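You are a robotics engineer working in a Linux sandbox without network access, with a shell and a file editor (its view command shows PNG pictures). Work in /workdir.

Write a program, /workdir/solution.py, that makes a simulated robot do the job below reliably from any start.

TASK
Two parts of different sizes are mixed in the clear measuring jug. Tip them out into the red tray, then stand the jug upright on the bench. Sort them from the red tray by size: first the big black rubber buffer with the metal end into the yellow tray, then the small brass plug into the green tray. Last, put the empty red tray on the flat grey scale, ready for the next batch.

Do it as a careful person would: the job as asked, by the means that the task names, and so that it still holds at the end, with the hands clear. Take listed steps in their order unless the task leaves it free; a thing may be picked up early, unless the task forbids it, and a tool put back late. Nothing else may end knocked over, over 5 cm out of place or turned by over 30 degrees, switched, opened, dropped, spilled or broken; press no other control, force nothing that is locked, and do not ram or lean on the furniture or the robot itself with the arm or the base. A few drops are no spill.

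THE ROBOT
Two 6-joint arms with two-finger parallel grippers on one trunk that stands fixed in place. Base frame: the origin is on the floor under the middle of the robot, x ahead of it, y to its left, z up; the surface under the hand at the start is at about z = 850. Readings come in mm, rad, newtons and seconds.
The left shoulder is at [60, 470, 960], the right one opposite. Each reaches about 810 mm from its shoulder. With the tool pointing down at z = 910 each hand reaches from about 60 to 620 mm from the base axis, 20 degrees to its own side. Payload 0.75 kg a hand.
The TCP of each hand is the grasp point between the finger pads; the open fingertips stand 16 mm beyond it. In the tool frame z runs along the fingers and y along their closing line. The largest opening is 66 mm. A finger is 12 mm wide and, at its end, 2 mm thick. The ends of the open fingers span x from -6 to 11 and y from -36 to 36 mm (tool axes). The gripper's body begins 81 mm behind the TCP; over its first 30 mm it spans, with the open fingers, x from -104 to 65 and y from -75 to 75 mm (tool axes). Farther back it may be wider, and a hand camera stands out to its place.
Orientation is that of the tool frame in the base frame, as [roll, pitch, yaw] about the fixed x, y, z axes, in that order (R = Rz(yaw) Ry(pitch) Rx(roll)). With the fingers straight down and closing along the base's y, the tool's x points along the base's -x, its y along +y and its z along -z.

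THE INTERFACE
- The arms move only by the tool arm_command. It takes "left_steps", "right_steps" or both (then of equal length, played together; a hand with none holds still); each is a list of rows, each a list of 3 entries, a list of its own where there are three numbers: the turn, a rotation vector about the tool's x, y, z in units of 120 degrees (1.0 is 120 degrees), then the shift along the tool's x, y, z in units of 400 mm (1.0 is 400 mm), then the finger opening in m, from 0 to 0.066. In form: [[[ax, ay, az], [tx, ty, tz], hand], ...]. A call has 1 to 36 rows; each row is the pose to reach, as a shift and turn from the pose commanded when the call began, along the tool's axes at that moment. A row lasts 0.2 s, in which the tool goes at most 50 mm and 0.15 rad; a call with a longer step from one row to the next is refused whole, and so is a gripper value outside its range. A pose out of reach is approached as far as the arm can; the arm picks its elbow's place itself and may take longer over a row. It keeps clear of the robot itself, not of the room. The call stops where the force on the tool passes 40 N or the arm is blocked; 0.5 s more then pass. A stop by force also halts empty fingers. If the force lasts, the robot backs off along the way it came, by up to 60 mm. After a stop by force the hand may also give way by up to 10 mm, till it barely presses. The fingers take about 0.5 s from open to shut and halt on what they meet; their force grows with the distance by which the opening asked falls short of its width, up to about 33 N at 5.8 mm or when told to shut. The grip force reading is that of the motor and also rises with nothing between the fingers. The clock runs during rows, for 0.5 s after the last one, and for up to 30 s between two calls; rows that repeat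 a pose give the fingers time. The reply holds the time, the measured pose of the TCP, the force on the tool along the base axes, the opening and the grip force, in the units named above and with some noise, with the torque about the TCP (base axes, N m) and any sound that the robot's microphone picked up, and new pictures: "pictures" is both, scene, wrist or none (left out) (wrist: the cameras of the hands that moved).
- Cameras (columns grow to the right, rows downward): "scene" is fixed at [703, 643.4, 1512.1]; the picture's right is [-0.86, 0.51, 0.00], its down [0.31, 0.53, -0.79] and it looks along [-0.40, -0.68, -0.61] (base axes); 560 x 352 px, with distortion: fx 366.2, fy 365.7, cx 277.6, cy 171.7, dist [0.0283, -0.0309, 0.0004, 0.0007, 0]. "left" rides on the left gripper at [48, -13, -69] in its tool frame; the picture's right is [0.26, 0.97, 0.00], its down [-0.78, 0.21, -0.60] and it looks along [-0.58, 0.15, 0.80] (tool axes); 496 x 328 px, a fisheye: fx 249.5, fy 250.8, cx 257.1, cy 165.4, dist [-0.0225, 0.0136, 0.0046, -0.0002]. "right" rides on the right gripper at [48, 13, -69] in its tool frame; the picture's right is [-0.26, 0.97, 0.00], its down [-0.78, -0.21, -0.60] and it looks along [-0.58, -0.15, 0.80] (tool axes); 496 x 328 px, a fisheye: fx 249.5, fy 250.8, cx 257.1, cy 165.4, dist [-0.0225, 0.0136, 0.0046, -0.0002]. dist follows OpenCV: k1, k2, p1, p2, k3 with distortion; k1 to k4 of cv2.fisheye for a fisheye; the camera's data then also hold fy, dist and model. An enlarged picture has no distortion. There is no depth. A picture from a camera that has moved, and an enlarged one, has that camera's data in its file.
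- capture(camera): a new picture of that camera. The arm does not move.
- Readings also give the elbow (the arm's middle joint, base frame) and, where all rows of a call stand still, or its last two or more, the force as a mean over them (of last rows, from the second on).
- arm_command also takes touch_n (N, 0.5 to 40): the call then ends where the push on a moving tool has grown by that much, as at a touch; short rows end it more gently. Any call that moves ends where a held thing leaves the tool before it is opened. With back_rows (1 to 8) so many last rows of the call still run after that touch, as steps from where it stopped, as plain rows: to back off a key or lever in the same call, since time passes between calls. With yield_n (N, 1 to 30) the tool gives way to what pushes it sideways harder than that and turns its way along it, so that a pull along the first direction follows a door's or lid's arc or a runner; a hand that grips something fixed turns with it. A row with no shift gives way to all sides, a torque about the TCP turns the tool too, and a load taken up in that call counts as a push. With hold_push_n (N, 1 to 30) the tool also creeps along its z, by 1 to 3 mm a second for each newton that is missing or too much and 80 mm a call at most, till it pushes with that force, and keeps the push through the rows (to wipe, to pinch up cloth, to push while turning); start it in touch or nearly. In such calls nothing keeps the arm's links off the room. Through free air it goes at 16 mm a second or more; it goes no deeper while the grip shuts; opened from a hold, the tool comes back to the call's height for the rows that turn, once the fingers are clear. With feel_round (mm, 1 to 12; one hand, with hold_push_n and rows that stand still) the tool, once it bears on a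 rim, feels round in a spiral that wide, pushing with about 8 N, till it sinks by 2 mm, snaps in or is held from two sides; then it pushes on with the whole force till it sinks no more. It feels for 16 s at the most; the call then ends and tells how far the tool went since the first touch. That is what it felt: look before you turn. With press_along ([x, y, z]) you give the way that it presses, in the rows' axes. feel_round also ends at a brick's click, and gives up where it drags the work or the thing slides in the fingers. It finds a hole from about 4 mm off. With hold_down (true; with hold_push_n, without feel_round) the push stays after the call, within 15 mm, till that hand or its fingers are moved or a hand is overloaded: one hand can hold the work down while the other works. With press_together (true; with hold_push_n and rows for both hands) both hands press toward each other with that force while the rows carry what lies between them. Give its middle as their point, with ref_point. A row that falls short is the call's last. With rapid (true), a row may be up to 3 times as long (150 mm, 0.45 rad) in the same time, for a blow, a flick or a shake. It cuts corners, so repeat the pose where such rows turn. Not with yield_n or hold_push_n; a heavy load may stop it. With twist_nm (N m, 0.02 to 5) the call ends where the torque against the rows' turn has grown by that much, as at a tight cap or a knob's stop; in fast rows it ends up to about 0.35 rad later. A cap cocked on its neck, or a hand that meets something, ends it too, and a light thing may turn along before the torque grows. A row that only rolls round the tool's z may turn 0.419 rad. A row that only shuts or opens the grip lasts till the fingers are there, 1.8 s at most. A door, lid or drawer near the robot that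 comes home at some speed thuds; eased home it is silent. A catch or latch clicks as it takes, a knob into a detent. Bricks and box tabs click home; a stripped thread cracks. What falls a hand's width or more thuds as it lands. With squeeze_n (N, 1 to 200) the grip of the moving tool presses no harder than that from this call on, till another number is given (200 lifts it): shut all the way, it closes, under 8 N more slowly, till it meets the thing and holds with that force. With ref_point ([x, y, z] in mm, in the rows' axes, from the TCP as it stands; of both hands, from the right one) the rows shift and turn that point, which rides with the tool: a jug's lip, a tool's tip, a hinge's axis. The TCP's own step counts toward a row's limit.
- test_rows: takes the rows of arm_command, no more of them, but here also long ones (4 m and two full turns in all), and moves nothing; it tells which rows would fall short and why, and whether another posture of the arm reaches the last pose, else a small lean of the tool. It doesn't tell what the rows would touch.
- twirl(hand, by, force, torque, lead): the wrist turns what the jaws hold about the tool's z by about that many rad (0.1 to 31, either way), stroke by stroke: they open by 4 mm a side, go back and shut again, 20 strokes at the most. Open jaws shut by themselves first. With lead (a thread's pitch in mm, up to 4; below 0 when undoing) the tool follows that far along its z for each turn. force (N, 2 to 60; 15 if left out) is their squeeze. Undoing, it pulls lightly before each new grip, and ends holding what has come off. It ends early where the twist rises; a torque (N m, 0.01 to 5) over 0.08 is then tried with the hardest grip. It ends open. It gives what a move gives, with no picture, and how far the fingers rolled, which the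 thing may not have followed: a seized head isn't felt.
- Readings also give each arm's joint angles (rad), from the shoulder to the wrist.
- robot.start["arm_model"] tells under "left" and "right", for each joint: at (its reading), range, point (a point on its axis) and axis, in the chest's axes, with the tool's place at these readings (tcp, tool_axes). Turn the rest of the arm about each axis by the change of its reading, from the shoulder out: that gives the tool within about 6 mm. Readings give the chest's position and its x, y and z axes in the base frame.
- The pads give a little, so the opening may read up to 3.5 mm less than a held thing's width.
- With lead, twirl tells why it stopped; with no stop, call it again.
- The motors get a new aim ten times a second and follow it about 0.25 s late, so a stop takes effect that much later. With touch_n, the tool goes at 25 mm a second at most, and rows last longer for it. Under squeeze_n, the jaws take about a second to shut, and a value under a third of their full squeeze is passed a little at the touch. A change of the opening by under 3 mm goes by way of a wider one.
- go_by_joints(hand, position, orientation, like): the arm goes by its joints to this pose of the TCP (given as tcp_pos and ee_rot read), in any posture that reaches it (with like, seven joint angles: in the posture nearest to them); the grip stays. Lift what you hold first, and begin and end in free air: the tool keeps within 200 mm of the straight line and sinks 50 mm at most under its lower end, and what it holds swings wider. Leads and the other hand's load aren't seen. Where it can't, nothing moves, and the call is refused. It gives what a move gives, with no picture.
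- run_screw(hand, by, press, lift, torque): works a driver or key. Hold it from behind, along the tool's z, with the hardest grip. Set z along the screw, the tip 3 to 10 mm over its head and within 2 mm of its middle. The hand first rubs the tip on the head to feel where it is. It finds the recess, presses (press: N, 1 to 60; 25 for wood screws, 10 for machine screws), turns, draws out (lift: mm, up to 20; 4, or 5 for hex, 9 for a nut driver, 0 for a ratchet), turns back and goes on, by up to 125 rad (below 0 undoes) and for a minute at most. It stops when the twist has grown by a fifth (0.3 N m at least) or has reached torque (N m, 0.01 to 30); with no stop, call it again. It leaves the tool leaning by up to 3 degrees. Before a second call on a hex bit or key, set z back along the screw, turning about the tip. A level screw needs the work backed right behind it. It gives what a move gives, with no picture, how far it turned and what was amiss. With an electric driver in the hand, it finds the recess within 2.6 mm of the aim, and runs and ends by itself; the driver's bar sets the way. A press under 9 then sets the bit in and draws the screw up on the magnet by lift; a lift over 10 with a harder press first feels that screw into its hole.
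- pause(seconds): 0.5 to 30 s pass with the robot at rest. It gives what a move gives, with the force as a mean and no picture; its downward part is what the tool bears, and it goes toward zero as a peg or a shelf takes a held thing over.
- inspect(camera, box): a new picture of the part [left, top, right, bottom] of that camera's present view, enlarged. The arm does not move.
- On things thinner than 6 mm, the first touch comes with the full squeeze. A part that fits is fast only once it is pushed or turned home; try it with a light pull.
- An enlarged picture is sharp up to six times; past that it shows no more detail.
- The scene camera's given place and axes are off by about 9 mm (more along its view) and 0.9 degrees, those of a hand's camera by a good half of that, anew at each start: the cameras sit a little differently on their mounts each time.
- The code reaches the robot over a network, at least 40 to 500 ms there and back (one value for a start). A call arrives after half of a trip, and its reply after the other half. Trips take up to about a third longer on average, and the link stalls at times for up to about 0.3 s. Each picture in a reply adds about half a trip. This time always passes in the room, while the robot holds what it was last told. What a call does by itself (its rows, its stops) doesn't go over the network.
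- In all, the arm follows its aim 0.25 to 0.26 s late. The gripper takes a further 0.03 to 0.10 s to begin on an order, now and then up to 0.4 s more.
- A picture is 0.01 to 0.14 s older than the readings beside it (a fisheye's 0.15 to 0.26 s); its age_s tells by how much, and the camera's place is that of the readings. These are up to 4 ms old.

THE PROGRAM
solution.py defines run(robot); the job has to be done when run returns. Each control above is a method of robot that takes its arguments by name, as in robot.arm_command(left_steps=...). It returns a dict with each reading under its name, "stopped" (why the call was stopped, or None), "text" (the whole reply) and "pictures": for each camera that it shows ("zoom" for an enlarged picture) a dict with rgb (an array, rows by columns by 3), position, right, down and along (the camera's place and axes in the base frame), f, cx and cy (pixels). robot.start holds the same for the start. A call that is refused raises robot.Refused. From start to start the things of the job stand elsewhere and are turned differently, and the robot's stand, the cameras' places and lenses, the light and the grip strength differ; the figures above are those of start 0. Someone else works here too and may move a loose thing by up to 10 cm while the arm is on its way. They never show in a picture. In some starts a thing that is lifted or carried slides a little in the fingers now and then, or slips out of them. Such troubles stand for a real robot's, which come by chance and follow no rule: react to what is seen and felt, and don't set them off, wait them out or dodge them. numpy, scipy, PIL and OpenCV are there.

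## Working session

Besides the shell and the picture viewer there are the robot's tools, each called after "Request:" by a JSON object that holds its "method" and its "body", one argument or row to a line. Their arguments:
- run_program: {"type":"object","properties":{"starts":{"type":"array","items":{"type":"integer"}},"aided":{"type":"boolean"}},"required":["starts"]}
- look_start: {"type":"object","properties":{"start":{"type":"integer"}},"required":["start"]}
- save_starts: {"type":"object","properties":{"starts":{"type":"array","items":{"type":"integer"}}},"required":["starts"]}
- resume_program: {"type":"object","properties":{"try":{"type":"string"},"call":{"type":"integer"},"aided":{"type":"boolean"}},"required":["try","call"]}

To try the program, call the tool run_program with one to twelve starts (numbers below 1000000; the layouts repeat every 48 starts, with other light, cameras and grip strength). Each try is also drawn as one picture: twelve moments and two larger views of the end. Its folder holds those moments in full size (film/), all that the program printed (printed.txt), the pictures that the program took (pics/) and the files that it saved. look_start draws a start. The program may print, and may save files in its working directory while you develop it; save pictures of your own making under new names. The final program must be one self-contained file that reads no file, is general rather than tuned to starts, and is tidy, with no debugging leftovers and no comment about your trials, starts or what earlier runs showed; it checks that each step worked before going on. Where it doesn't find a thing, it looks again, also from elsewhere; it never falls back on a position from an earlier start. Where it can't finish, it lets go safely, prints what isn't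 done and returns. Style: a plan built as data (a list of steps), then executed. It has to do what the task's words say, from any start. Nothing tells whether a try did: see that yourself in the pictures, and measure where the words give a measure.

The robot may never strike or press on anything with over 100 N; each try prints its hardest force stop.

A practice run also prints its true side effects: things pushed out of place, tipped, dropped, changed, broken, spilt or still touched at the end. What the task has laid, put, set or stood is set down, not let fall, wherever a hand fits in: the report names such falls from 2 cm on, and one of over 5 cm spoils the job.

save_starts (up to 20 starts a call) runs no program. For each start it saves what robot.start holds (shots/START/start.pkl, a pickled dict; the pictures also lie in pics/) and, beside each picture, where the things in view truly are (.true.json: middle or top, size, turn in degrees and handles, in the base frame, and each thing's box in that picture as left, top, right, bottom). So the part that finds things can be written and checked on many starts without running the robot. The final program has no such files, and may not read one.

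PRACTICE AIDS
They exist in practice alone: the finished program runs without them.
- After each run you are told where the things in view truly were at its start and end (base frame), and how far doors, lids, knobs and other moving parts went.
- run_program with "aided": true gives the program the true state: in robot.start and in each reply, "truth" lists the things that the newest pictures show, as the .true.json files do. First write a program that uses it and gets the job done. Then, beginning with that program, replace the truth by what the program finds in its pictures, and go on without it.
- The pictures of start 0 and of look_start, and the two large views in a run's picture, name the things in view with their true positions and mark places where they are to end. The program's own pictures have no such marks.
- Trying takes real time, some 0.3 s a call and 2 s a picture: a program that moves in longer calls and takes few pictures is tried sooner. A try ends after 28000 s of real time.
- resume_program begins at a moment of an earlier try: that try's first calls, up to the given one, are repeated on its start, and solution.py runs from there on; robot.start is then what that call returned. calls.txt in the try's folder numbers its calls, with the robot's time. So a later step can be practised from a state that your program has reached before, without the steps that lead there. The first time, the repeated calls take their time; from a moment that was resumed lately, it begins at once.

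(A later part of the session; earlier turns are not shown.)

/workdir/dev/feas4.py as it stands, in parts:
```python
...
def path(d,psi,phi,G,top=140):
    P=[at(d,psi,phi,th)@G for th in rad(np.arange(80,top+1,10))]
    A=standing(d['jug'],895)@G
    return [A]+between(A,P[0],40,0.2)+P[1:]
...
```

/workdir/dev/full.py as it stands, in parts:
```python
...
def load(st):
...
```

```bash
cd /workdir; cat src/h_pour.py src/j_job.py
```

```text
# ---------------------------------------------------------------- carrying and tipping the jug

JUG_LIP, JUG_GRIP = np.array([64.0, 0, JUG_HEIGHT]), np.array([-95.0, 0, 90])
JUG_POINTS = np.vstack([JUG_BODY, JUG_HANDLE])
JUG_SKIN = np.vstack([JUG_BODY] + [ring(49.5 + 10.5 * z / JUG_HEIGHT, z, 48) for z in np.linspace(0, JUG_HEIGHT, 30)])
JUG_CLEAR = BENCH + TRAY_HEIGHT + 15
SAFE_TILT, LEVEL_TILT, FULL_TILT = rad(65), rad(88), rad(125)


def handle_grip(side):
    """The tool's pose in the jug's frame: across the handle from one side, camera on top."""
    return frame(leaning(-side * np.pi / 2, rad(60), np.pi), JUG_GRIP) @ frame(position=(0, 0, 3) - PAD)


def aloft(jug):
    """The jug's pose at the height where it passes over trays, though it droops from its handle."""
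    lowest = carry(jug, JUG_BODY)[:, 2].min() - 20 * max(jug[2, 2], 0) ** 2
    return shifted(jug, (JUG_CLEAR - lowest) * UP)


def tipped(tray, azimuth, twist, tilt):
    """The jug, twisted about its axis and tilted towards an azimuth. Its lip dips into a tray as far as there is room."""
    level, axes = np.interp(tilt, (SAFE_TILT, LEVEL_TILT), (0, 1)), turn_z(azimuth) @ turn_y(tilt)
    lip = tray[:3, 3] + (30 - 42 * level) * turn_z(azimuth)[:, 0]
    jug = aloft(frame(axes @ turn_z(twist), lip - axes @ JUG_LIP))
    skin = carry(inv(tray) @ jug, JUG_SKIN)
    below = np.where((abs(skin[:, :2]) < TRAY_HALF - 12).all(1), 8, TRAY_HEIGHT)
    return shifted(jug, level * (below + 7 - skin[:, 2]).max() * UP)


def jug_way(start, end, held):
    """Tool poses that carry the jug, held at this pose in the tool's frame, over everything on the bench."""
    return [aloft(tool @ held) @ inv(held) for tool in between(start @ inv(held), end @ inv(held), 22, 0.08)]


def plan_pour(hand, jug, tray, held):
    """The merit, azimuth and twist of the easiest way to tip.

    Best is by the spout, square to a wall and away from the bench's edge, since the falling parts shove the tray.
    """
    def merit(azimuth, twist):
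        poses = [tipped(tray, azimuth, twist, tilt) for tilt in (SAFE_TILT, *np.linspace(LEVEL_TILT, FULL_TILT + 0.05, 5))]
        least = min(ease(hand, pose @ inv(held)) for pose in poses + [aloft(pose) for pose in poses[1::2]])
        if least > 0:
            least = min(least, *(ease(hand, pose) for pose in jug_way(aloft(jug), poses[0], held)[::2]))
        if least <= 0:
            return -1.0
        return (min(least, 0.2) + 0.2 * min(least, 0.4) + 0.2 * min(np.cos(azimuth), 0.1)
                - 0.12 * abs(wrap(azimuth - place_of(tray)[2], np.pi / 2)) - 0.2 * abs(twist))

    return max((merit(*way), *way) for way in itertools.product(rad(np.arange(0, 360, 5)), rad([0, -25, 25])))


def bare_spots(views, jug):
    """Places near a standing jug where the views show plain bench, or only the jug itself."""
    places = [place_of(jug) + (x, y, 0) for x in (15, 35, 55, 75) for y in range(-120, 151, 30)]
    footprints = np.array([carry(standing(place), np.vstack([ring(r, 0) for r in (15, 30, 45, 58)])) for place in places])
    shown = 0
    for view in views:
        total = view.colour.sum(2)
        plain = (np.ptp(view.colour, axis=2) < 0.08 * total) & (total > 0.55 * view.grey.sum())
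        plain = np.maximum(plain * view.clear, view.mask(carry(jug, JUG_POINTS)))
        shown = np.maximum(shown, sample(plain, view.project(footprints), 0))
    return [place for place, share in zip(places, shown.mean(1)) if share > 0.94]


def apart(jug, tray):
    """The gap between a jug, with its handle, and a tray, as seen from above."""
    x, y, _ = carry(inv(tray) @ jug, JUG_POINTS).T
    return beyond(abs(x) - TRAY_HALF[0], abs(y) - TRAY_HALF[1]).min()


# ---------------------------------------------------------------- the job

LOOKOUTS = [np.array([x, y, BENCH]) for x, y in ((350, 200), (400, -200), (470, 0), (330, 380), (330, -380))]
HANDLE_GAP = 36.0


def lookouts(expected):
    """Points to search around: where a thing is expected, then the rest of the bench from there outwards."""
    expected = np.r_[expected[:2], BENCH]
    return [expected] + sorted((point for point in LOOKOUTS if norm(point - expected) > 60),
                               key=lambda point: norm(point - expected))


class Job(Cell):
    """The steps of the job. Each checks its own result, raises Trouble if it is wrong, and can be begun again."""

    def __init__(self, robot):
        super().__init__(robot)
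        self.jug_spots, self.just_tipped = [], False
        self.parts, self.found_in = {}, {}

    def get_bearings(self):
        survey = self.survey
        for point in [None, *LOOKOUTS]:
            if point is not None:
                self.look_at(point, 420)
            for hand in sorted(set(SIDE) - survey.known):
                survey.learn_mount(survey.view(hand, self.robot.capture(camera=hand)["pictures"][hand], self.reading))
            for camera in ("scene", *SIDE):
                self.look(camera)
            if survey.known >= {*SIDE, *Survey.TRAYS}:
                return
        raise Trouble("the trays or the fingers cannot be made out")

    def find_tray(self, name, hand=None):
        """A close view of a tray."""
        for point in lookouts(self.trays[name][:3, 3]):
            expected = self.trays[name][:3, 3]
            view = self.look_at(point, 270 if norm(point - expected) < 60 else 420, hand)
            if name in self.survey.seen:
                middle = self.trays[name][:3, 3]
                return view if norm(middle - point) < 60 else self.look_at(middle, 270, hand)
        raise Trouble(f"the {name} tray is not to be seen")

    # ---- the jug

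    def measure_jug(self, place):
        """A view across its handle that shows the jug standing near a place, or None. Its pose is noted."""
        for _ in range(3):
            self.jug, yaw = standing(place), place[2]
            view = self.look_at(carry(self.jug, (-30, 0, 60)), 300, like=leaning(yaw - np.pi / 2, 0.6)[:, 2])
            support, place = fit_jug(self.enlarge(view, carry(self.jug, np.vstack([JUG_BODY, ring(105, 130)]))), place)
            if support < 0.45:
                break
            if support > 0.5 and abs(wrap(place[2] - yaw)) < 0.5:
                self.jug = standing(place)
                return view
        return None

    def find_jug(self):
        """Find the standing jug, and bare places near it where it could be stood."""
        for point in lookouts(LOOKOUTS[0] if self.jug is None else self.jug[:3, 3]):
            view = self.look_at(point, 420)
            support, place = spot_jug(view, point, 230)
            if support > 0.4 and (close := self.measure_jug(place)):
                self.jug_spots = bare_spots([view, close, self.look("scene")], self.jug) + [place_of(self.jug)]
                return
        raise Trouble("the jug is not to be seen standing")

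    def jug_room(self, jug):
        """How far a jug's foot keeps from the nearest tray."""
        return -max(depth_in(tray, jug[:2, 3]) for tray in self.trays.values()) - 55

    def jug_in_place(self, arm):
        """Whether the hand that is poised at the jug's handle sees it there; small errors are put right."""
        support, place = refit_jug(self.look(arm.hand), place_of(self.jug), (3e-4, 3e-3, 5))
        if support > 0.3:
            self.jug = standing(place)
        return support > 0.3

    def take_jug(self, tray):
        """Lift the jug by its handle, with a hold that allows tipping it into a tray."""
        holds = [(plan_pour(hand, self.jug, self.trays[tray], inv(handle_grip(side)))[0], hand, side)
                 for hand, side in itertools.product(SIDE, (1, -1))
                 if min(ease(hand, backed(self.jug @ handle_grip(side), by)) for by in (0, 70)) > 0.05]
        if not holds or max(holds)[0] < -0.5:
            raise Trouble("no hand can take the jug and tip it")
        _, hand, side = max(holds)
        arm, grip = self.use(hand), handle_grip(side)
        arm.travel(shifted(backed(self.jug @ grip, 85), 80 * UP))
        arm.line(backed(self.jug @ grip, 70), 15)
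        if not self.jug_in_place(arm):
            raise Trouble("the jug is no longer where it was")
        arm.close_in(self.jug @ grip, HANDLE_GAP, 3, 14)
        arm.take("jug", self.jug, JUG_POINTS)
        self.jug = None
        arm.line(aloft(arm.aim @ arm.load.held) @ inv(arm.load.held), 12)
        return arm

    def jug_spot(self, arm):
        """The pose in which to stand the carried jug: easy to reach, and far from the trays, most of all the red one."""
        def merit(jug):
            tool = jug @ inv(arm.load.held)
            slack = min(ease(arm.hand, pose) for pose in (tool, backed(tool, 70), shifted(tool, 70 * UP)))
            if slack < 0.05 or self.jug_room(jug) < 5:
                return -9
            gaps = [min(apart(jug, self.trays[name]), 130) for name in ("red", *self.trays)]
            return min(slack, 0.25) + sum(gaps) / 500

        return max((standing(spot + (0, 0, turned)) for spot in self.jug_spots for turned in (0, 0.2, 0.4)), key=merit)

    def carry_jug(self, arm, jug):
        arm.follow(jug_way(arm.aim @ arm.load.held, jug, arm.load.held))

    def watch(self, tray):
        """The pose of a tray that may have been nudged."""
        self.survey.loosen(tray, 15)
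        self.look("scene")
        return self.trays[tray]

    def tip_jug(self, arm, tray):
        """Tip the carried jug slowly over a tray, keeping its lip over the tray, and tilt it back."""
        held, pose = arm.load.held, self.trays[tray]
        for _ in range(3):
            merit, *way = plan_pour(arm.hand, arm.aim @ held, pose, held)
            if merit < -0.5:
                raise Trouble(f"the jug cannot be tipped over the {tray} tray")
            self.carry_jug(arm, tipped(pose, *way, SAFE_TILT))
            planned, pose = pose, self.watch(tray)
            if norm(pose[:3, 3] - planned[:3, 3]) < 20:
                break
        arm.follow([tipped(pose, *way, tilt) @ inv(held) for tilt in np.linspace(SAFE_TILT, LEVEL_TILT, 15)])
        for tilt in np.linspace(LEVEL_TILT, FULL_TILT, 7)[1:]:
            arm.follow(between(arm.aim, tipped(self.watch(tray), *way, tilt) @ inv(held), 4, 0.01))
        self.just_tipped, pose = True, self.watch(tray)
        poses = [aloft(tipped(pose, *way, tilt)) @ inv(held) for tilt in np.linspace(FULL_TILT, SAFE_TILT, 15)]
        arm.follow(between(arm.aim, poses[0], 4) + poses[:1] * 3 + poses)

    def set_jug_down(self, arm):
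        """Stand the carried jug aside and draw the hand away. Returns whether the jug is seen standing there."""
        jug = self.jug_spot(arm)
        self.carry_jug(arm, aloft(jug))
        arm.put_down(jug @ inv(arm.load.held), HANDLE_GAP)
        self.jug = jug
        arm.line(backed(arm.aim, 15))
        stands = self.jug_in_place(arm)
        arm.line(arm.within_reach(shifted(backed(arm.aim, 15), 80 * UP)))
        return stands

    def make_room(self, place):
        """Stand the jug farther off if it is near a place."""
        if norm(self.jug[:2, 3] - place[:2]) < 260:
            self.find_jug()
            if not self.set_jug_down(self.take_jug("red")):
                raise Trouble("the jug is not seen standing where it was put")

    def stand_jug(self):
        if not ("jug" in self.carried and self.set_jug_down(self.carried["jug"])):
            self.find_jug()
        if self.jug_room(self.jug) < -5:
            self.make_room(self.jug[:2, 3])

    def empty_jug(self, tray):
        """Tip the jug out over a tray, stand it on the bench, and see that the parts have left it."""
        if not self.just_tipped:
            self.find_jug()
            self.tip_jug(self.take_jug(tray), tray)
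        self.stand_jug()
        self.just_tipped, self.parts = False, dict.fromkeys(PARTS, self.trays[tray])
        for name in PARTS:
            self.find_part(name)
            if norm(self.parts[name][:2, 3] - self.jug[:2, 3]) < 45:
                raise Trouble(f"the {name} is still in the jug")

    # ---- the parts

    def see_part(self, name, view, middle, reach):
        """An enlarged view of a part that shows within reach of a middle, or None. Its pose and its tray are noted."""
        places = [place for place in spot_part([view], self.trays, name, middle, reach)
                  if floor_at(self.trays, place) > BENCH or place[0] > STAND and self.leeway(place[None]) > -90]
        for place in places[:3]:
            close = self.enlarge(view, np.r_[place, TRAY_FLOOR + 15] + ring(90, 0))
            pose, quality = fit_part([close], self.trays, name, place)
            if quality > 0.53:
                self.parts[name] = pose
                self.found_in[name] = next((tray for tray, at in self.trays.items() if depth_in(at, pose[:2, 3]) > 0), None)
                return close
        return None

    def find_part(self, name, hand=None):
        """Find a part, in and around the trays nearest to where it was and then all over. Returns a close view of it."""
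        last = self.parts[name][:2, 3]
        for tray in sorted(self.trays, key=lambda tray: -depth_in(self.trays[tray], last)):
            if close := self.see_part(name, self.find_tray(tray, hand), self.trays[tray][:3, 3], 220):
                return close
        for point in lookouts(last):
            if close := self.see_part(name, self.look_at(point, 330, hand, unlike=-UP), point, 220):
                return close
        raise Trouble(f"the {name} is not to be seen")

    def measure_part(self, name, view):
        """The pose of a found part and of any part beside it, with the help of a view from another side."""
        middle, before = self.parts[name][:3, 3], self.trays
        wide = self.look_at(middle, 270, view.camera, unlike=unit(middle - view.pose[:3, 3]))
        if (tray := self.found_in[name]) is not None:
            change = self.trays[tray] @ inv(before[tray])
            middle, view.pose = carry(change, middle), change @ view.pose
        views, poses = [view, self.enlarge(wide, middle + ring(80, 0))], {}
        for part in PARTS:
            for place in spot_part(views, self.trays, part, middle, 25 if part == name else 75)[:1]:
                pose, quality = fit_part(views, self.trays, part, place)
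                if quality > 0.48:
                    poses[part] = pose
        if name not in poses:
            raise Trouble(f"the {name} is no longer where it was")
        return poses.pop(name), poses

    def take_part(self, name, pose, others, favoured):
        """Lift a part, by a favoured hand if one has a good grasp."""
        grasp = plan_grasp(self, name, pose, others, favoured)
        if grasp is None:
            self.make_room(pose[:2, 3])
            raise Trouble(f"the fingers cannot get at the {name}")
        arm = self.use(grasp.hand)
        arm.travel(backed(grasp.pose, HOVER))
        view = self.enlarge(self.look(arm.hand), pose[:3, 3] + ring(50, 0))
        seen, quality = fit_part([view], self.trays, name, pose[:3, 3], pose)
        others = {other: shifted(at, seen[:3, 3] - pose[:3, 3]) for other, at in others.items()}
        grasp = plan_grasp(self, name, seen, others, near=arm)
        if quality < 0.5 or grasp is None:
            raise Trouble(f"the {name} is no longer where it was")
        for tray in self.trays:
            if depth_in(self.trays[tray], seen[:2, 3]) > -30:
                self.survey.loosen(tray, 3)
        arm.line(backed(grasp.pose, HOVER), 10)
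        arm.close_in(grasp.pose, grasp.gap, max(grasp.width - 11, 3), grasp.width + 8)
        arm.take(name, seen, PART_POINTS[name])
        self.found_in[name] = None
        arm.line(shifted(arm.aim, 45 * UP), 8)
        return arm

    def leave_part(self, arm, tray, others):
        """Set the carried part down in a tray and look at it there. False if the hand cannot reach that."""
        name, held, gap = arm.load.name, arm.load.held, min(arm.opening + 16, OPEN)
        for _ in range(4):
            planned = self.trays[tray]
            goal = plan_release(self, arm, name, held, gap, planned, others)
            if goal is None:
                return False
            arm.travel(shifted(goal, 45 * UP))
            self.look(arm.hand)
            if tray not in self.survey.seen:
                self.look("scene")
            change = self.trays[tray] @ inv(planned)
            if norm(carry(change, goal[:3, 3]) - goal[:3, 3]) < 12:
                arm.put_down(change @ goal, gap)
                self.parts[name] = change @ goal @ held
                self.see_part(name, self.look(arm.hand), self.parts[name][:3, 3], 70)
                return True
        raise Trouble(f"the {tray} tray does not stay in one place")

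    def bring(self, name, tray):
        """Move a part into a tray; a hand that can take it but not reach there moves it to an open place first."""
        for _ in range(4):
            if self.found_in.get(name) == tray:
                return
            able = [hand for hand in sorted(SIDE, key=lambda hand: norm(shoulder(hand) - self.trays[tray][:3, 3]))
                    if plan_release(self, self.arms[hand], name, frame(position=(3, 0, 8)), 50, self.trays[tray], {}) is not None]
            view = self.find_part(name, able[0] if able else None)
            if self.found_in[name] != tray:
                pose, others = self.measure_part(name, view)
                arm = self.take_part(name, pose, others, able)
                if not any(self.leave_part(arm, target, others) for target in (tray, "red")):
                    raise Trouble(f"the {arm.hand} hand cannot reach the {tray} tray")
        if self.found_in.get(name) != tray:
            raise Trouble(f"the {name} has not arrived in the {tray} tray")

    # ---- the scale

    def see_scale(self, view, least):
        """Whether a view shows the scale where it is thought to be; small errors are put right."""
        support, place = refit_scale(view, place_of(self.scale), 0)
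        if support > least:
            self.scale = standing(place, SCALE_TOP)
        return support > least

    def find_scale(self):
        for point in lookouts(LOOKOUTS[1] if self.scale is None else self.scale[:3, 3]):
            view = self.look_at(point, 400)
            view.blind([carry(pose, TRAY_CORNERS) for pose in self.trays.values()])
            support, place = spot_scale(view, point, 230)
            if support > 0.45:
                self.scale = standing(place, SCALE_TOP)
                view = self.enlarge(view, carry(self.scale, SCALE_LINES[0]))
                view.blind([carry(pose, TRAY_CORNERS) for pose in self.trays.values()])
                if self.see_scale(view, 0.6):
                    return
        raise Trouble("the scale is not to be seen")

    def level_at(self, place):
        """The height of what is under a place: the scale or the bench."""
        over = self.scale is not None and (abs(carry(inv(self.scale), np.r_[place[:2], 0])[:2]) < 85).all()
        return SCALE_TOP if over else BENCH

    def weighed(self, name):
        """Whether a tray was just seen on the middle of the scale, clear of its button."""
        pose = inv(self.scale) @ self.trays[name]
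        return name in self.survey.seen and norm(pose[:3, 3]) < 15 and depth_in(pose, SCALE_BUTTON) < -16

    def take_tray(self, name):
        """Lift a tray by one wall. Returns the arm and the right angles by which the tray will stand on the scale."""
        self.find_tray(name)
        if (move := plan_tray_move(self, name)) is None:
            self.make_room(self.trays[name][:2, 3])
            raise Trouble(f"no hand can bring the {name} tray to the scale")
        hand, grip, quarters = move
        arm, planned = self.use(hand), self.trays[name]
        arm.travel(backed(planned @ grip, HOVER))
        self.look(hand)
        if name not in self.survey.seen or norm((self.trays[name] @ grip - planned @ grip)[:3, 3]) > 15:
            raise Trouble(f"the {name} tray is no longer where it was")
        self.survey.loosen(name, 3)
        arm.close_in(self.trays[name] @ grip, WALL_GAP, 0.8, 6)
        arm.take(name, self.trays[name], tray_solid())
        arm.line(shifted(arm.aim, 45 * UP), 8)
        return arm, quarters

    def put_on_scale(self, name):
        self.find_scale()
        self.survey.heights[name] = self.level_at(self.trays[name][:2, 3])
        if self.weighed(name):
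            return
        arm, quarters = self.take_tray(name)
        arm.travel(shifted(on_scale(self.scale, quarters) @ inv(arm.load.held), 35 * UP))
        if not self.see_scale(self.look(arm.hand), 0.42):
            raise Trouble("the scale is no longer where it was")
        goal = on_scale(self.scale, quarters)
        arm.put_down(goal @ inv(arm.load.held), WALL_GAP + 4)
        self.survey.put(name, goal)
        view = self.look_at(goal[:3, 3], 300, arm.hand)
        view.blind([carry(self.trays[name], TRAY_CORNERS)])
        if not (self.see_scale(view, 0.42) and self.weighed(name)):
            raise Trouble(f"the {name} tray is not seen on the middle of the scale")

    # ---- getting clear

    def let_go(self, lost=False):
        """Put back what is still held, note where what was lost should be, and draw the hands up."""
        for name, arm in self.carried.items():
            if not lost:
                try:
                    if name == "jug":
                        self.set_jug_down(arm)
                    else:
                        arm.put_down(arm.load.home, min(arm.opening + 12, OPEN))
                    continue
                except Slipped:
                    pass
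            pose, arm.load = arm.pose @ arm.load.held, None
            if name == "jug":
                self.jug = standing(place_of(pose))
            elif name in PARTS:
                self.parts[name] = pose
            else:
                self.survey.put(name, standing(place_of(pose), self.level_at(pose[:2, 3])))
        for arm in self.arms.values():
            if arm.gap < OPEN or self.headroom(carry(arm.pose, fingers(OPEN))) < 0:
                arm.grip(max(arm.gap, min(arm.opening + 10, OPEN)), 2)
                arm.withdraw()
                arm.line(arm.within_reach(shifted(arm.aim, 60 * UP)))

    def stand_clear(self):
        for arm in self.arms.values():
            arm.park()


Step = namedtuple("Step", "words action arguments")
PLAN = [Step("find the trays", Job.get_bearings, ()),
        Step("tip the parts into the red tray and stand the jug upright", Job.empty_jug, ("red",)),
        Step("have the buffer in the red tray", Job.bring, ("buffer", "red")),
        Step("have the plug in the red tray", Job.bring, ("plug", "red")),
        Step("put the buffer into the yellow tray", Job.bring, ("buffer", "yellow")),
        Step("put the plug into the green tray", Job.bring, ("plug", "green")),
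        Step("put the red tray on the scale", Job.put_on_scale, ("red",)),
        Step("take the hands clear", Job.stand_clear, ())]
TRIES = 5


def attempt(job, action, *arguments):
    """Do something; returns what went wrong, or None."""
    try:
        action(job, *arguments)
    except (Trouble, job.robot.Refused) as trouble:
        return trouble
    return None


def run(robot):
    job = Job(robot)
    for number, step in enumerate(PLAN):
        for _ in range(TRIES):
            if (trouble := attempt(job, step.action, *step.arguments)) is None:
                break
            print(f"Could not {step.words}: {trouble}.")
            if attempt(job, Job.let_go, isinstance(trouble, Slipped)):
                attempt(job, Job.let_go)
        else:
            if not job.carried:
                attempt(job, Job.stand_clear)
            print("Not done:", "; ".join(left.words for left in PLAN[number:]) + ".")
            return
    print("Done.")
```

View /workdir/runs/014_start25/film.png

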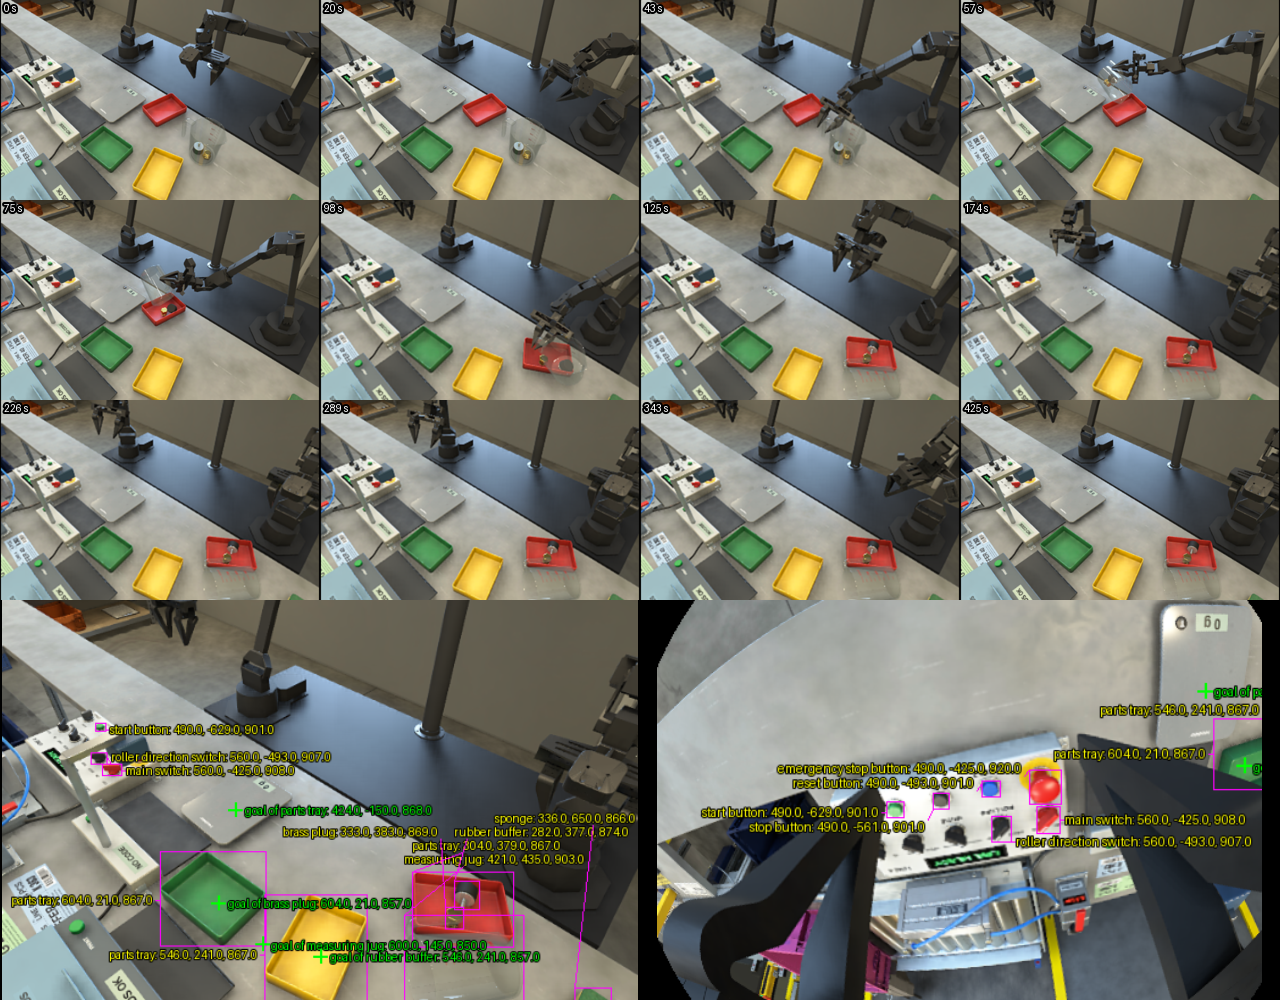

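```bash
cd /workdir; cat src/g_arm.py; cat dev/hook.py | head -120
```

```text
# ---------------------------------------------------------------- moving and looking

HOVER = 55.0
Load = namedtuple("Load", "name held points home")   # pose and points in the tool frame; the tool's pose when taken


class Slipped(Trouble):
    """What a hand held has left it."""


def lag(hand, q, way):
    """How far friction and weight keep each joint from its command after it moved the given way."""
    tool, elbow, wrist = skeleton(hand, q)
    radii = [norm((point - shoulder(hand))[:2]) for point in (elbow, wrist, carry(tool, (0, 0, -110)))]
    load = np.dot(radii, (0.0069, 0.0029, 0.0088))
    rising = np.array([-0.0015, -0.002, -0.008, -0.003, -0.003, -0.004])
    falling = np.array([0.0015, 0.0043 * load, 0.004, 0.003, 0.003, 0.004])
    return (rising + falling) / 2 + way * (rising - falling) / 2


def heading_to(hand, point):
    return np.arctan2(*(point[:2] - shoulder(hand)[:2])[::-1])


def backed(pose, by):
    """A tool pose drawn back along the fingers."""
    return pose @ frame(position=(0, 0, -by))


class Arm:
    """Moves one hand through true poses, allowing for joint offsets, friction and sag."""

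    def __init__(self, cell, hand):
        self.cell, self.hand, self.gap, self.load = cell, hand, OPEN, None
        self.command = read_pose(cell.reading, hand)
        self.wanted = read_joints(cell.reading, hand)
        self.way, self.bias = np.zeros(6), np.zeros(6)

    @property
    def offsets(self):
        return self.cell.survey.offsets(self.hand)

    @property
    def pose(self):
        """Where the tool is."""
        return forward(self.hand, read_joints(self.cell.reading, self.hand) + self.offsets)

    @property
    def aim(self):
        """Where the tool was last sent."""
        return forward(self.hand, self.wanted + self.offsets)

    @property
    def shortfall(self):
        return norm(self.pose[:3, 3] - self.aim[:3, 3])

    @property
    def opening(self):
        return self.cell.reading[self.hand + "_finger_gap"]

    def joints(self, pose):
        q = inverse(self.hand, pose)
        if q is None:
            raise Trouble(f"a pose is out of the {self.hand} arm's reach")
        return q - self.offsets

    def comfort(self, pose, extra=np.zeros((0, 3))):
        """Up to 1 for a pose well in reach and clear of the room; below 0 for one that will not do."""
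        slack = ease(self.hand, pose)
        if slack <= 0.02:
            return -1.0
        points = np.vstack([arm_points(self.hand, inverse(self.hand, pose)), carry(pose, extra)])
        return min(slack / 0.25, (self.cell.headroom(points) - 4) / 15, (self.cell.leeway(points) + 30) / 40, 1.0)

    def effort(self, pose):
        return abs(inverse(self.hand, pose) - self.wanted).sum()

    def send(self, path, gaps, **options):
        """Run through joint readings, a row each. If the arm is held up, returns how many of them were passed."""
        steps, last, way, command = [], self.wanted, self.way, self.command
        for index, (q, gap) in enumerate(zip(path, gaps)):
            way = np.where(abs(q - last) > 4e-4, np.sign(q - last), way)
            target = forward(self.hand, q - lag(self.hand, q, way) - self.bias)
            steps += [(pose, gap, q, way, index) for pose in between(command, target, 48, 0.145)]
            last, command = q, target
        while steps:
            chunk, steps = steps[:36], steps[36:]
            changes = [inv(self.command) @ step[0] for step in chunk]
            rows = [[(turn_vector(change[:3, :3]) / rad(120)).tolist(), (change[:3, 3] / 400).tolist(),
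                     float(np.clip(step[1], 0, OPEN)) / 1000] for change, step in zip(changes, chunk)]
            self.cell.reading = self.cell.robot.arm_command(**{self.hand + "_steps": rows}, **options)
            self.command, self.gap, self.wanted, self.way, _ = chunk[-1]
            if self.cell.reading["stopped"] or "out of reach" in self.cell.reading["text"] or self.shortfall > 40:
                self.wanted = read_joints(self.cell.reading, self.hand)
                _, self.gap, _, self.way, index = min(chunk, key=lambda step: abs(step[2] - self.wanted).sum())
                self.command = forward(self.hand, self.wanted - lag(self.hand, self.wanted, 0) - self.bias)
                return index
        return None

    def feel_load(self):
        if self.load and (self.opening < 0.8 or "left the tool" in (self.cell.reading["stopped"] or "")):
            raise Slipped(f"it slipped from the {self.hand} hand")

    def follow(self, poses, touching=False):
        """Go through poses. In free air, joint friction can pass for a push: a stop is tried once more, slowly."""
        path, stops = [self.joints(pose) for pose in poses], []
        while (passed := self.send(path + path[-1:], [self.gap] * (len(path) + 1))) is not None:
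            self.feel_load()
            if touching or len(stops) > 2 or any(norm(self.pose[:3, 3] - stop) < 10 for stop in stops):
                raise Trouble(f"the {self.hand} arm met something")
            stops.append(self.pose[:3, 3])
            path = path[min(passed, len(path) - 1):]
            path = [*np.linspace(self.wanted, path[0], 4)[1:],
                    *(q for a, b in zip(path, path[1:]) for q in ((a + b) / 2, b))]
        self.feel_load()
        if not touching:
            self.bias = np.clip(self.bias + read_joints(self.cell.reading, self.hand) - self.wanted, -0.05, 0.05)

    def line(self, pose, step=25, touching=False):
        """Go straight to a pose, by so many mm a row."""
        self.follow(between(self.aim, pose, step), touching)

    def within_reach(self, pose):
        """The pose, drawn towards the shoulder as far as need be."""
        inward = unit(shoulder(self.hand) - pose[:3, 3]) * [1, 1, 0]
        drawn = (shifted(pose, by * inward) for by in range(0, 200, 8))
        return next((trial for trial in drawn if ease(self.hand, trial) > 0), pose)

    def travel(self, goal):
        """Go to a pose, no higher than it takes to pass over what stands on the way."""
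        start, first, last = self.aim[:3, 3], self.wanted + self.offsets, self.joints(goal) + self.offsets
        count = int(np.ceil(max(norm(goal[:3, 3] - start) / 30, abs(last - first).max() / 0.11, 1)))
        tip = np.vstack([fingers(self.gap)] + ([self.load.points] if self.load else []))
        poses = [self.within_reach(frame(forward(self.hand, q)[:3, :3], place))
                 for q, place in zip(np.linspace(first, last, count + 1), np.linspace(start, goal[:3, 3], count + 1))]
        needs = np.array([12 - self.cell.headroom(np.vstack([arm_points(self.hand, self.joints(pose) + self.offsets),
                                                             carry(pose, tip)])) for pose in poses])
        apart = abs(np.arange(count + 1) - np.arange(count + 1)[:, None])
        lifts = (needs - 25 * (apart - 1).clip(0)).max(1).clip(0)
        poses = [self.within_reach(shifted(pose, lift * UP)) for pose, lift in zip(poses, lifts)]
        self.follow(between(self.aim, poses[0], 20) + poses[1:] + between(poses[-1], goal, 20))

    def park(self):
        """Stand by, high up in front of the shoulder."""
        goal = frame(leaning(0, 0.1), shoulder(self.hand) + (220, 0, 190))
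        if norm(self.aim[:3, 3] - goal[:3, 3]) > 60:
            self.travel(goal)

    def vantage(self, point, distance, like=-UP, unlike=None):
        """The handiest pose whose camera sees a point, along a sight like one and unlike another; or None."""
        side, best = SIDE[self.hand], (-np.inf, None)
        eye, aside = np.array([48.0, -13 * side, -69]), turn_z(-0.26 * side) @ turn_y(-0.38)
        for swerve, lean, roll in itertools.product(np.linspace(-1.2, 1.2, 7), np.arange(0.1, 0.9, 0.15),
                                                    rad(np.arange(0, 360, 30))):
            sight = leaning(heading_to(self.hand, point) + swerve, lean, roll)
            axes = sight @ aside.T
            pose = frame(axes, point - distance * sight[:, 2] - axes @ eye)
            if (comfort := self.comfort(pose, fingers(OPEN))) > 0.15:
                fresh = 0 if unlike is None else min(norm(sight[:, 2] - unlike), 0.55)
                merit = min(comfort, 0.7) - 0.8 * norm(sight[:, 2] - like) + 2 * fresh - 0.04 * self.effort(pose)
                best = max(best, (merit, pose), key=lambda item: item[0])
        return best[1]

    def grip(self, gap, rows=1):
        """Set the fingers, gradually over so many rows."""
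        gaps = list(np.linspace(self.opening, gap, rows + 1)[1:]) + [gap] * 2
        if self.send([self.wanted] * len(gaps), gaps) is not None:
            self.send([self.wanted] * 3, [gap] * 3)

    def close_in(self, pose, gap, least, most):
        """Bring the fingers, at a gap, to a pose along their length, and shut them on something so wide."""
        self.grip(gap)
        for by in (38, 22, 10):
            self.line(backed(pose, by), 8)
        self.line(pose, 4, touching=True)
        if self.shortfall > 7:
            raise Trouble(f"the {self.hand} fingers came down on something")
        self.grip(0, 3)
        if not least < self.opening < most:
            raise Trouble(f"the {self.hand} fingers missed their hold")

    def withdraw(self):
        """Draw the loosened fingers back along their length and open them."""
        self.line(self.within_reach(backed(self.aim, HOVER)), 10)
        self.grip(OPEN)

    def take(self, name, pose, points):
        """Note that the fingers hold a thing that has this pose and these points in its own frame."""
        held = inv(self.pose) @ pose
        self.load = Load(name, held, carry(held, points), self.pose)

    def put_down(self, goal, gap):
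        """Lower the load till the tool is at a pose, or the load stands sooner, and open to a gap."""
        self.travel(shifted(goal, 30 * UP))
        self.line(shifted(goal, 15 * UP), 6)
        try:
            self.line(goal, 4, touching=True)
        except Slipped:
            raise
        except Trouble:
            pass
        self.load = None
        self.grip(gap, 3)
        self.withdraw()


class Cell:
    """The robot, its newest readings and what its pictures have shown."""

    def __init__(self, robot):
        self.robot, self.reading = robot, robot.start
        self.survey = Survey(robot.start)
        self.arms = {hand: Arm(self, hand) for hand in SIDE}
        self.jug = self.scale = None

    @property
    def carried(self):
        return {arm.load.name: arm for arm in self.arms.values() if arm.load}

    @property
    def trays(self):
        """The poses of the trays that have been seen and are not in a hand."""
        return {name: self.survey.tray(name) for name in Survey.TRAYS
                if name in self.survey.known and name not in self.carried}

    def headroom(self, points):
        """The least height of the points over the scale, the trays and the jug."""
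        level = np.full(len(points), SCALE_TOP + 4)
        for pose in self.trays.values():
            over = (abs((points - pose[:3, 3]) @ pose[:3, :2]) < TRAY_HALF + 20).all(1)
            level[over] = np.maximum(level[over], pose[2, 3] + TRAY_HEIGHT)
        if self.jug is not None:
            x, y = ((points - self.jug[:3, 3]) @ self.jug[:3, :2]).T
            level[np.hypot(x - x.clip(-40, 10), y) < 80] = BENCH + JUG_HEIGHT + 5
        return (points[:, 2] - level).min()

    def leeway(self, points):
        """How far the points keep inside the area between the robot and the job's things, where nothing tall stands."""
        corners = [shoulder("left"), shoulder("right"), (NEAR, 0, 0)]
        corners += [carry(pose, TRAY_CORNERS) for pose in self.trays.values()]
        corners += [carry(pose, ring(70, 0, 8)) for pose in (self.jug, self.scale) if pose is not None]
        sides = ConvexHull(np.vstack(corners)[:, :2]).equations
        return np.maximum(-(points[:, :2] @ sides[:, :2].T + sides[:, 2]).max(1), NEAR - points[:, 0]).min()

    def use(self, hand):
        """The arm, once the other one is out of its way."""
        if not self.arms[OTHER[hand]].load:
            self.arms[OTHER[hand]].park()
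        return self.arms[hand]

    def look(self, camera):
        """A new picture, from which the trays' places and the calibration are brought up to date."""
        view = self.survey.view(camera, self.robot.capture(camera=camera)["pictures"][camera], self.reading)
        loads = [carry(arm.pose, arm.load.points) for arm in self.carried.values()]
        view.blind(loads + [carry(self.jug, solid) for solid in (JUG_BODY, JUG_HANDLE) if self.jug is not None])
        self.survey.learn(view, [name for name in Survey.TRAYS if name not in self.carried])
        view.blind(loads)
        return view

    def enlarge(self, view, points):
        """An enlarged picture of these points, from where the view was just taken."""
        picture = self.robot.inspect(camera=view.camera, box=box_around(view, points))["pictures"]["zoom"]
        close = self.survey.view(view.camera, picture, self.reading)
        close.pose, close.grey = view.pose @ inv(view.given) @ close.given, view.grey
        return close

    def look_at(self, point, distance, hand=None, **sight):
        """A view of a point from a free hand: the given one or else the nearer, if it can."""
        for name in sorted(SIDE, key=lambda name: (name != hand, norm(shoulder(name) - point))):
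            for further in (0, 70, 140):
                pose = None if self.arms[name].load else self.arms[name].vantage(point, distance + further, **sight)
                if pose is not None:
                    self.use(name).travel(pose)
                    return self.look(name)
        raise Trouble("no camera can be brought to see a place")

# ---- dev hook
import pickle as _pk, time as _time, traceback as _tb
LOG=[]; NOTES=[]; KEPT=[]; SPY=[]; JL=[]
def _fmt(x):
    if isinstance(x,np.ndarray) and x.shape==(4,4): return '<%s tilt%.0f yaw%.0f>'%(_fmt(x[:3,3]),np.degrees(np.arccos(np.clip(x[2,2],-1,1))),np.degrees(place_of(x)[2]))
    if isinstance(x,np.ndarray): return np.array2string(x,precision=1,suppress_small=True,max_line_width=200) if x.size<10 else 'arr'
    if isinstance(x,(float,np.floating)): return f'{x:.2f}'
    if isinstance(x,(tuple,list)): return '('+' '.join(map(_fmt,x))+')'
    if isinstance(x,Arm): return x.hand
    if isinstance(x,View): return 'view'
    return str(x)
def note(*a): NOTES.append(f"[{len(LOG)-1}] "+' '.join(map(_fmt,a)))
def keep(tag,v):
    S=SPY[1].survey
    KEPT.append(dict(tag=tag,camera=v.camera,picture=v.picture,pose=v.pose.copy(),arms=v.arms,gaps=v.gaps,mount=v.mount,call=len(LOG)-1,truth=SPY[0].truth,trays={n:S.tray(n) for n in S.TRAYS},extra=dict(grey=v.grey),
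        jug=SPY[1].jug,scale=SPY[1].scale,loads={n:a.pose@a.load.held for n,a in SPY[1].carried.items()},tools={h:a.pose for h,a in SPY[1].arms.items()}))
_ci=Cell.__init__
def _c(self,robot): _ci(self,robot); SPY[:]=[robot,self]
Cell.__init__=_c
class Spy:
    def __init__(s,r): s._r=r; s.start=r.start; s.Refused=r.Refused; s.truth=r.start.get('truth'); LOG.append(('start',{},r.start))
    def __getattr__(s,n):
        f=getattr(s._r,n)
        def g(**kw):
            r=f(**kw); LOG.append((n,kw,r))
            if r.get('truth'): s.truth=r['truth']
            if r.get('stopped'): note('STOPPED',r['stopped'])
            if 'sound' in r['text'] or 'heard' in r['text']: note('SOUND',[l for l in r['text'].split('\n') if 'sound' in l or 'heard' in l])
            return r
        return g
def _wrap(owner,name,show):
    f=getattr(owner,name) if owner else globals()[name]
    def g(*a,**k):
        try: r=f(*a,**k)
        except Trouble as t:
            if not hasattr(t,'_n'): t._n=1; note('TROUBLE in',name,t)
            raise
        s=show(r,*a,**k)
        if s is not None: note(name,*s)
        return r
    setattr(owner,name,g) if owner else globals().__setitem__(name,g)
def _look(v,c,cam):
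    keep(f'w{len(LOG)-1}',v); S=c.survey
    return (cam,''.join(n[0] for n in sorted(S.seen)),'MOVED %s'%S.moved if S.moved else '','red',S.state[S.SLOTS['red']]*[1,1,57.3])
_wrap(Cell,'look',_look); _wrap(Cell,'enlarge',lambda v,*a:keep(f'z{len(LOG)-1}',v))
for _n in ('spot_jug','spot_scale','plan_tray_move'): _wrap(None,_n,lambda r,*a,**k:(r,))
_wrap(None,'fit_part',lambda r,v,t,n,*a:(n,len(v),*r))
_wrap(None,'plan_grasp',lambda r,c,n,*a,**k:(n,r))
_rj,_rs=refit_jug,refit_scale
def _top(): 
    import sys; return sys._getframe(3).f_code.co_name
_wrap(None,'refit_jug',lambda r,*a:r if _top()=='jug_in_place' else None)
_wrap(None,'fit_jug',lambda r,*a:r if _top()=='measure_jug' else None)
_wrap(None,'refit_scale',lambda r,*a:r if _top()=='see_scale' else None)
_wrap(Arm,'close_in',lambda r,a,p,*g:(a.hand,"err",(inv(p)@a.pose)[:3,3],'gap',a.opening))
_wrap(Arm,'put_down',lambda r,a,p,g:(a.hand,p))
_wrap(None,'bare_spots',lambda r,v,j:(len(r),max([p[1]-j[1,3] for p in r],default=0)))
_wrap(Job,'let_go',lambda r,*a:())
def _f(r,self,poses,touching=False):
    JL.append(dict(h=self.hand,call=len(LOG)-1,touch=touching,wanted=self.wanted.copy(),way=self.way.copy(),bias=self.bias.copy(),q=read_joints(self.cell.reading,self.hand),err=self.pose[:3,3]-self.aim[:3,3],aim=self.aim,load=self.load and self.load.name,gap=self.opening))
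    if touching: return (self.hand,'touch err',self.pose[:3,3]-self.aim[:3,3])
_wrap(Arm,'follow',_f)
_att=attempt
def attempt(job,action,*a):
    note('==',action.__name__,*a); r=_att(job,action,*a)
    if r: note('FAILED',r)
    return r
_run=run
def run(robot):
    t0=_time.process_time()
    try: _run(Spy(robot))
    except Exception: note(_tb.format_exc()); print('CRASH')
    note('cpu',_time.process_time()-t0)
    for _,_,r in LOG[1:]: r.pop('pictures',None)
    _pk.dump((LOG,JL,KEPT),open('log.pkl','wb')); open('notes.txt','w').write('\n'.join(NOTES)+'\n')
```

```bash
cd /workdir/dev; python - <<'E'
from PIL import Image
ims=[Image.open(f'../runs/014_start25/film/{n}.png') for n in ('03_57s','04_75s','05_98s','06_125s')]
print(ims[0].size)
w,h=ims[0].size
m=Image.new('RGB',(w*2,h*2))
for i,im in enumerate(ims): m.paste(im,((i%2)*w,(i//2)*h))
m=m.resize((1500,int(1500*h/w)))
m.save('m.png')
E
cat t38.py; python - <<'E'
import pickle,numpy as np,sys
sys.path.insert(0,'/workdir/dev')
L,JL,K=pickle.load(open('/workdir/runs/014_start25/log.pkl','rb'))
for i in range(20,49):
    n,kw,r=L[i]
    t=[(x['name'][:8],np.round(x.get('centre',x.get('middle',[0])),0).tolist(),x.get('tilt'),x.get('yaw')) for x in r.get('truth',[]) if 'jug' in x['name']]
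    print(i,n,len(kw.get('left_steps',[])),r['clock'],r['left_finger_gap'],r['left_grip_force'],r['left_ft_force'],r['left_wrist_torque'],r['stopped'],t)
E
```

```text
(640, 400)
from lib import *
for d in sorted(sum([glob.glob(f'../runs/{p}*') for p in sys.argv[1:]],[])):
    K=pickle.load(open(d+'/log.pkl','rb'))[2]; print(d[8:])
    for k in K:
        if k['camera']=='scene' and 'jug' in k['loads'] and k['truth']:
            J=k['loads']['jug']; tr=k['truth']['things'] if isinstance(k['truth'],dict) else k['truth']; s='  tilt %3.0f'%np.degrees(np.arccos(J[2,2]))
            for t in tr:
                if t['name'] in ('rubber buffer','brass plug','measuring jug'):
                    p=carry(inv(J),t['centre']); s+=' | %s %s'%(t['name'][-4:],(p.round() if t['name']=='measuring jug' or t['centre'][2]>890 else 'T'+str(carry(inv(k['trays']['red']),t['centre']).round())))
            if np.arccos(J[2,2])<2.05: print(s)
20 arm_command 4 42.9 36.1 0.0 [-7.2, 8.7, 2.8] [0.18, -0.13, 0.4] None [('measurin', [366.0, 285.0, 922.0], 0, -90.0)]
21 arm_command 5 44.9 8.1 20.5 [-3.5, 4.0, 3.2] [0.12, 0.12, 0.15] None [('measurin', [368.0, 281.0, 923.0], 0, -91.0)]
22 arm_command 7 46.8 7.5 21.0 [2.0, 0.6, -14.2] [-0.55, 0.0, -0.32] None [('measurin', [355.0, 279.0, 962.0], 8, -87.0)]
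23 arm_command 16 51.8 5.8 21.3 [-2.4, 15.2, -2.4] [0.01, 0.2, -0.25] None [('measurin', [265.0, -37.0, 983.0], 67, -108.0)]Traceback (most recent call last):
  File "<stdin>", line 7, in <module>
KeyError: 'clock'
```

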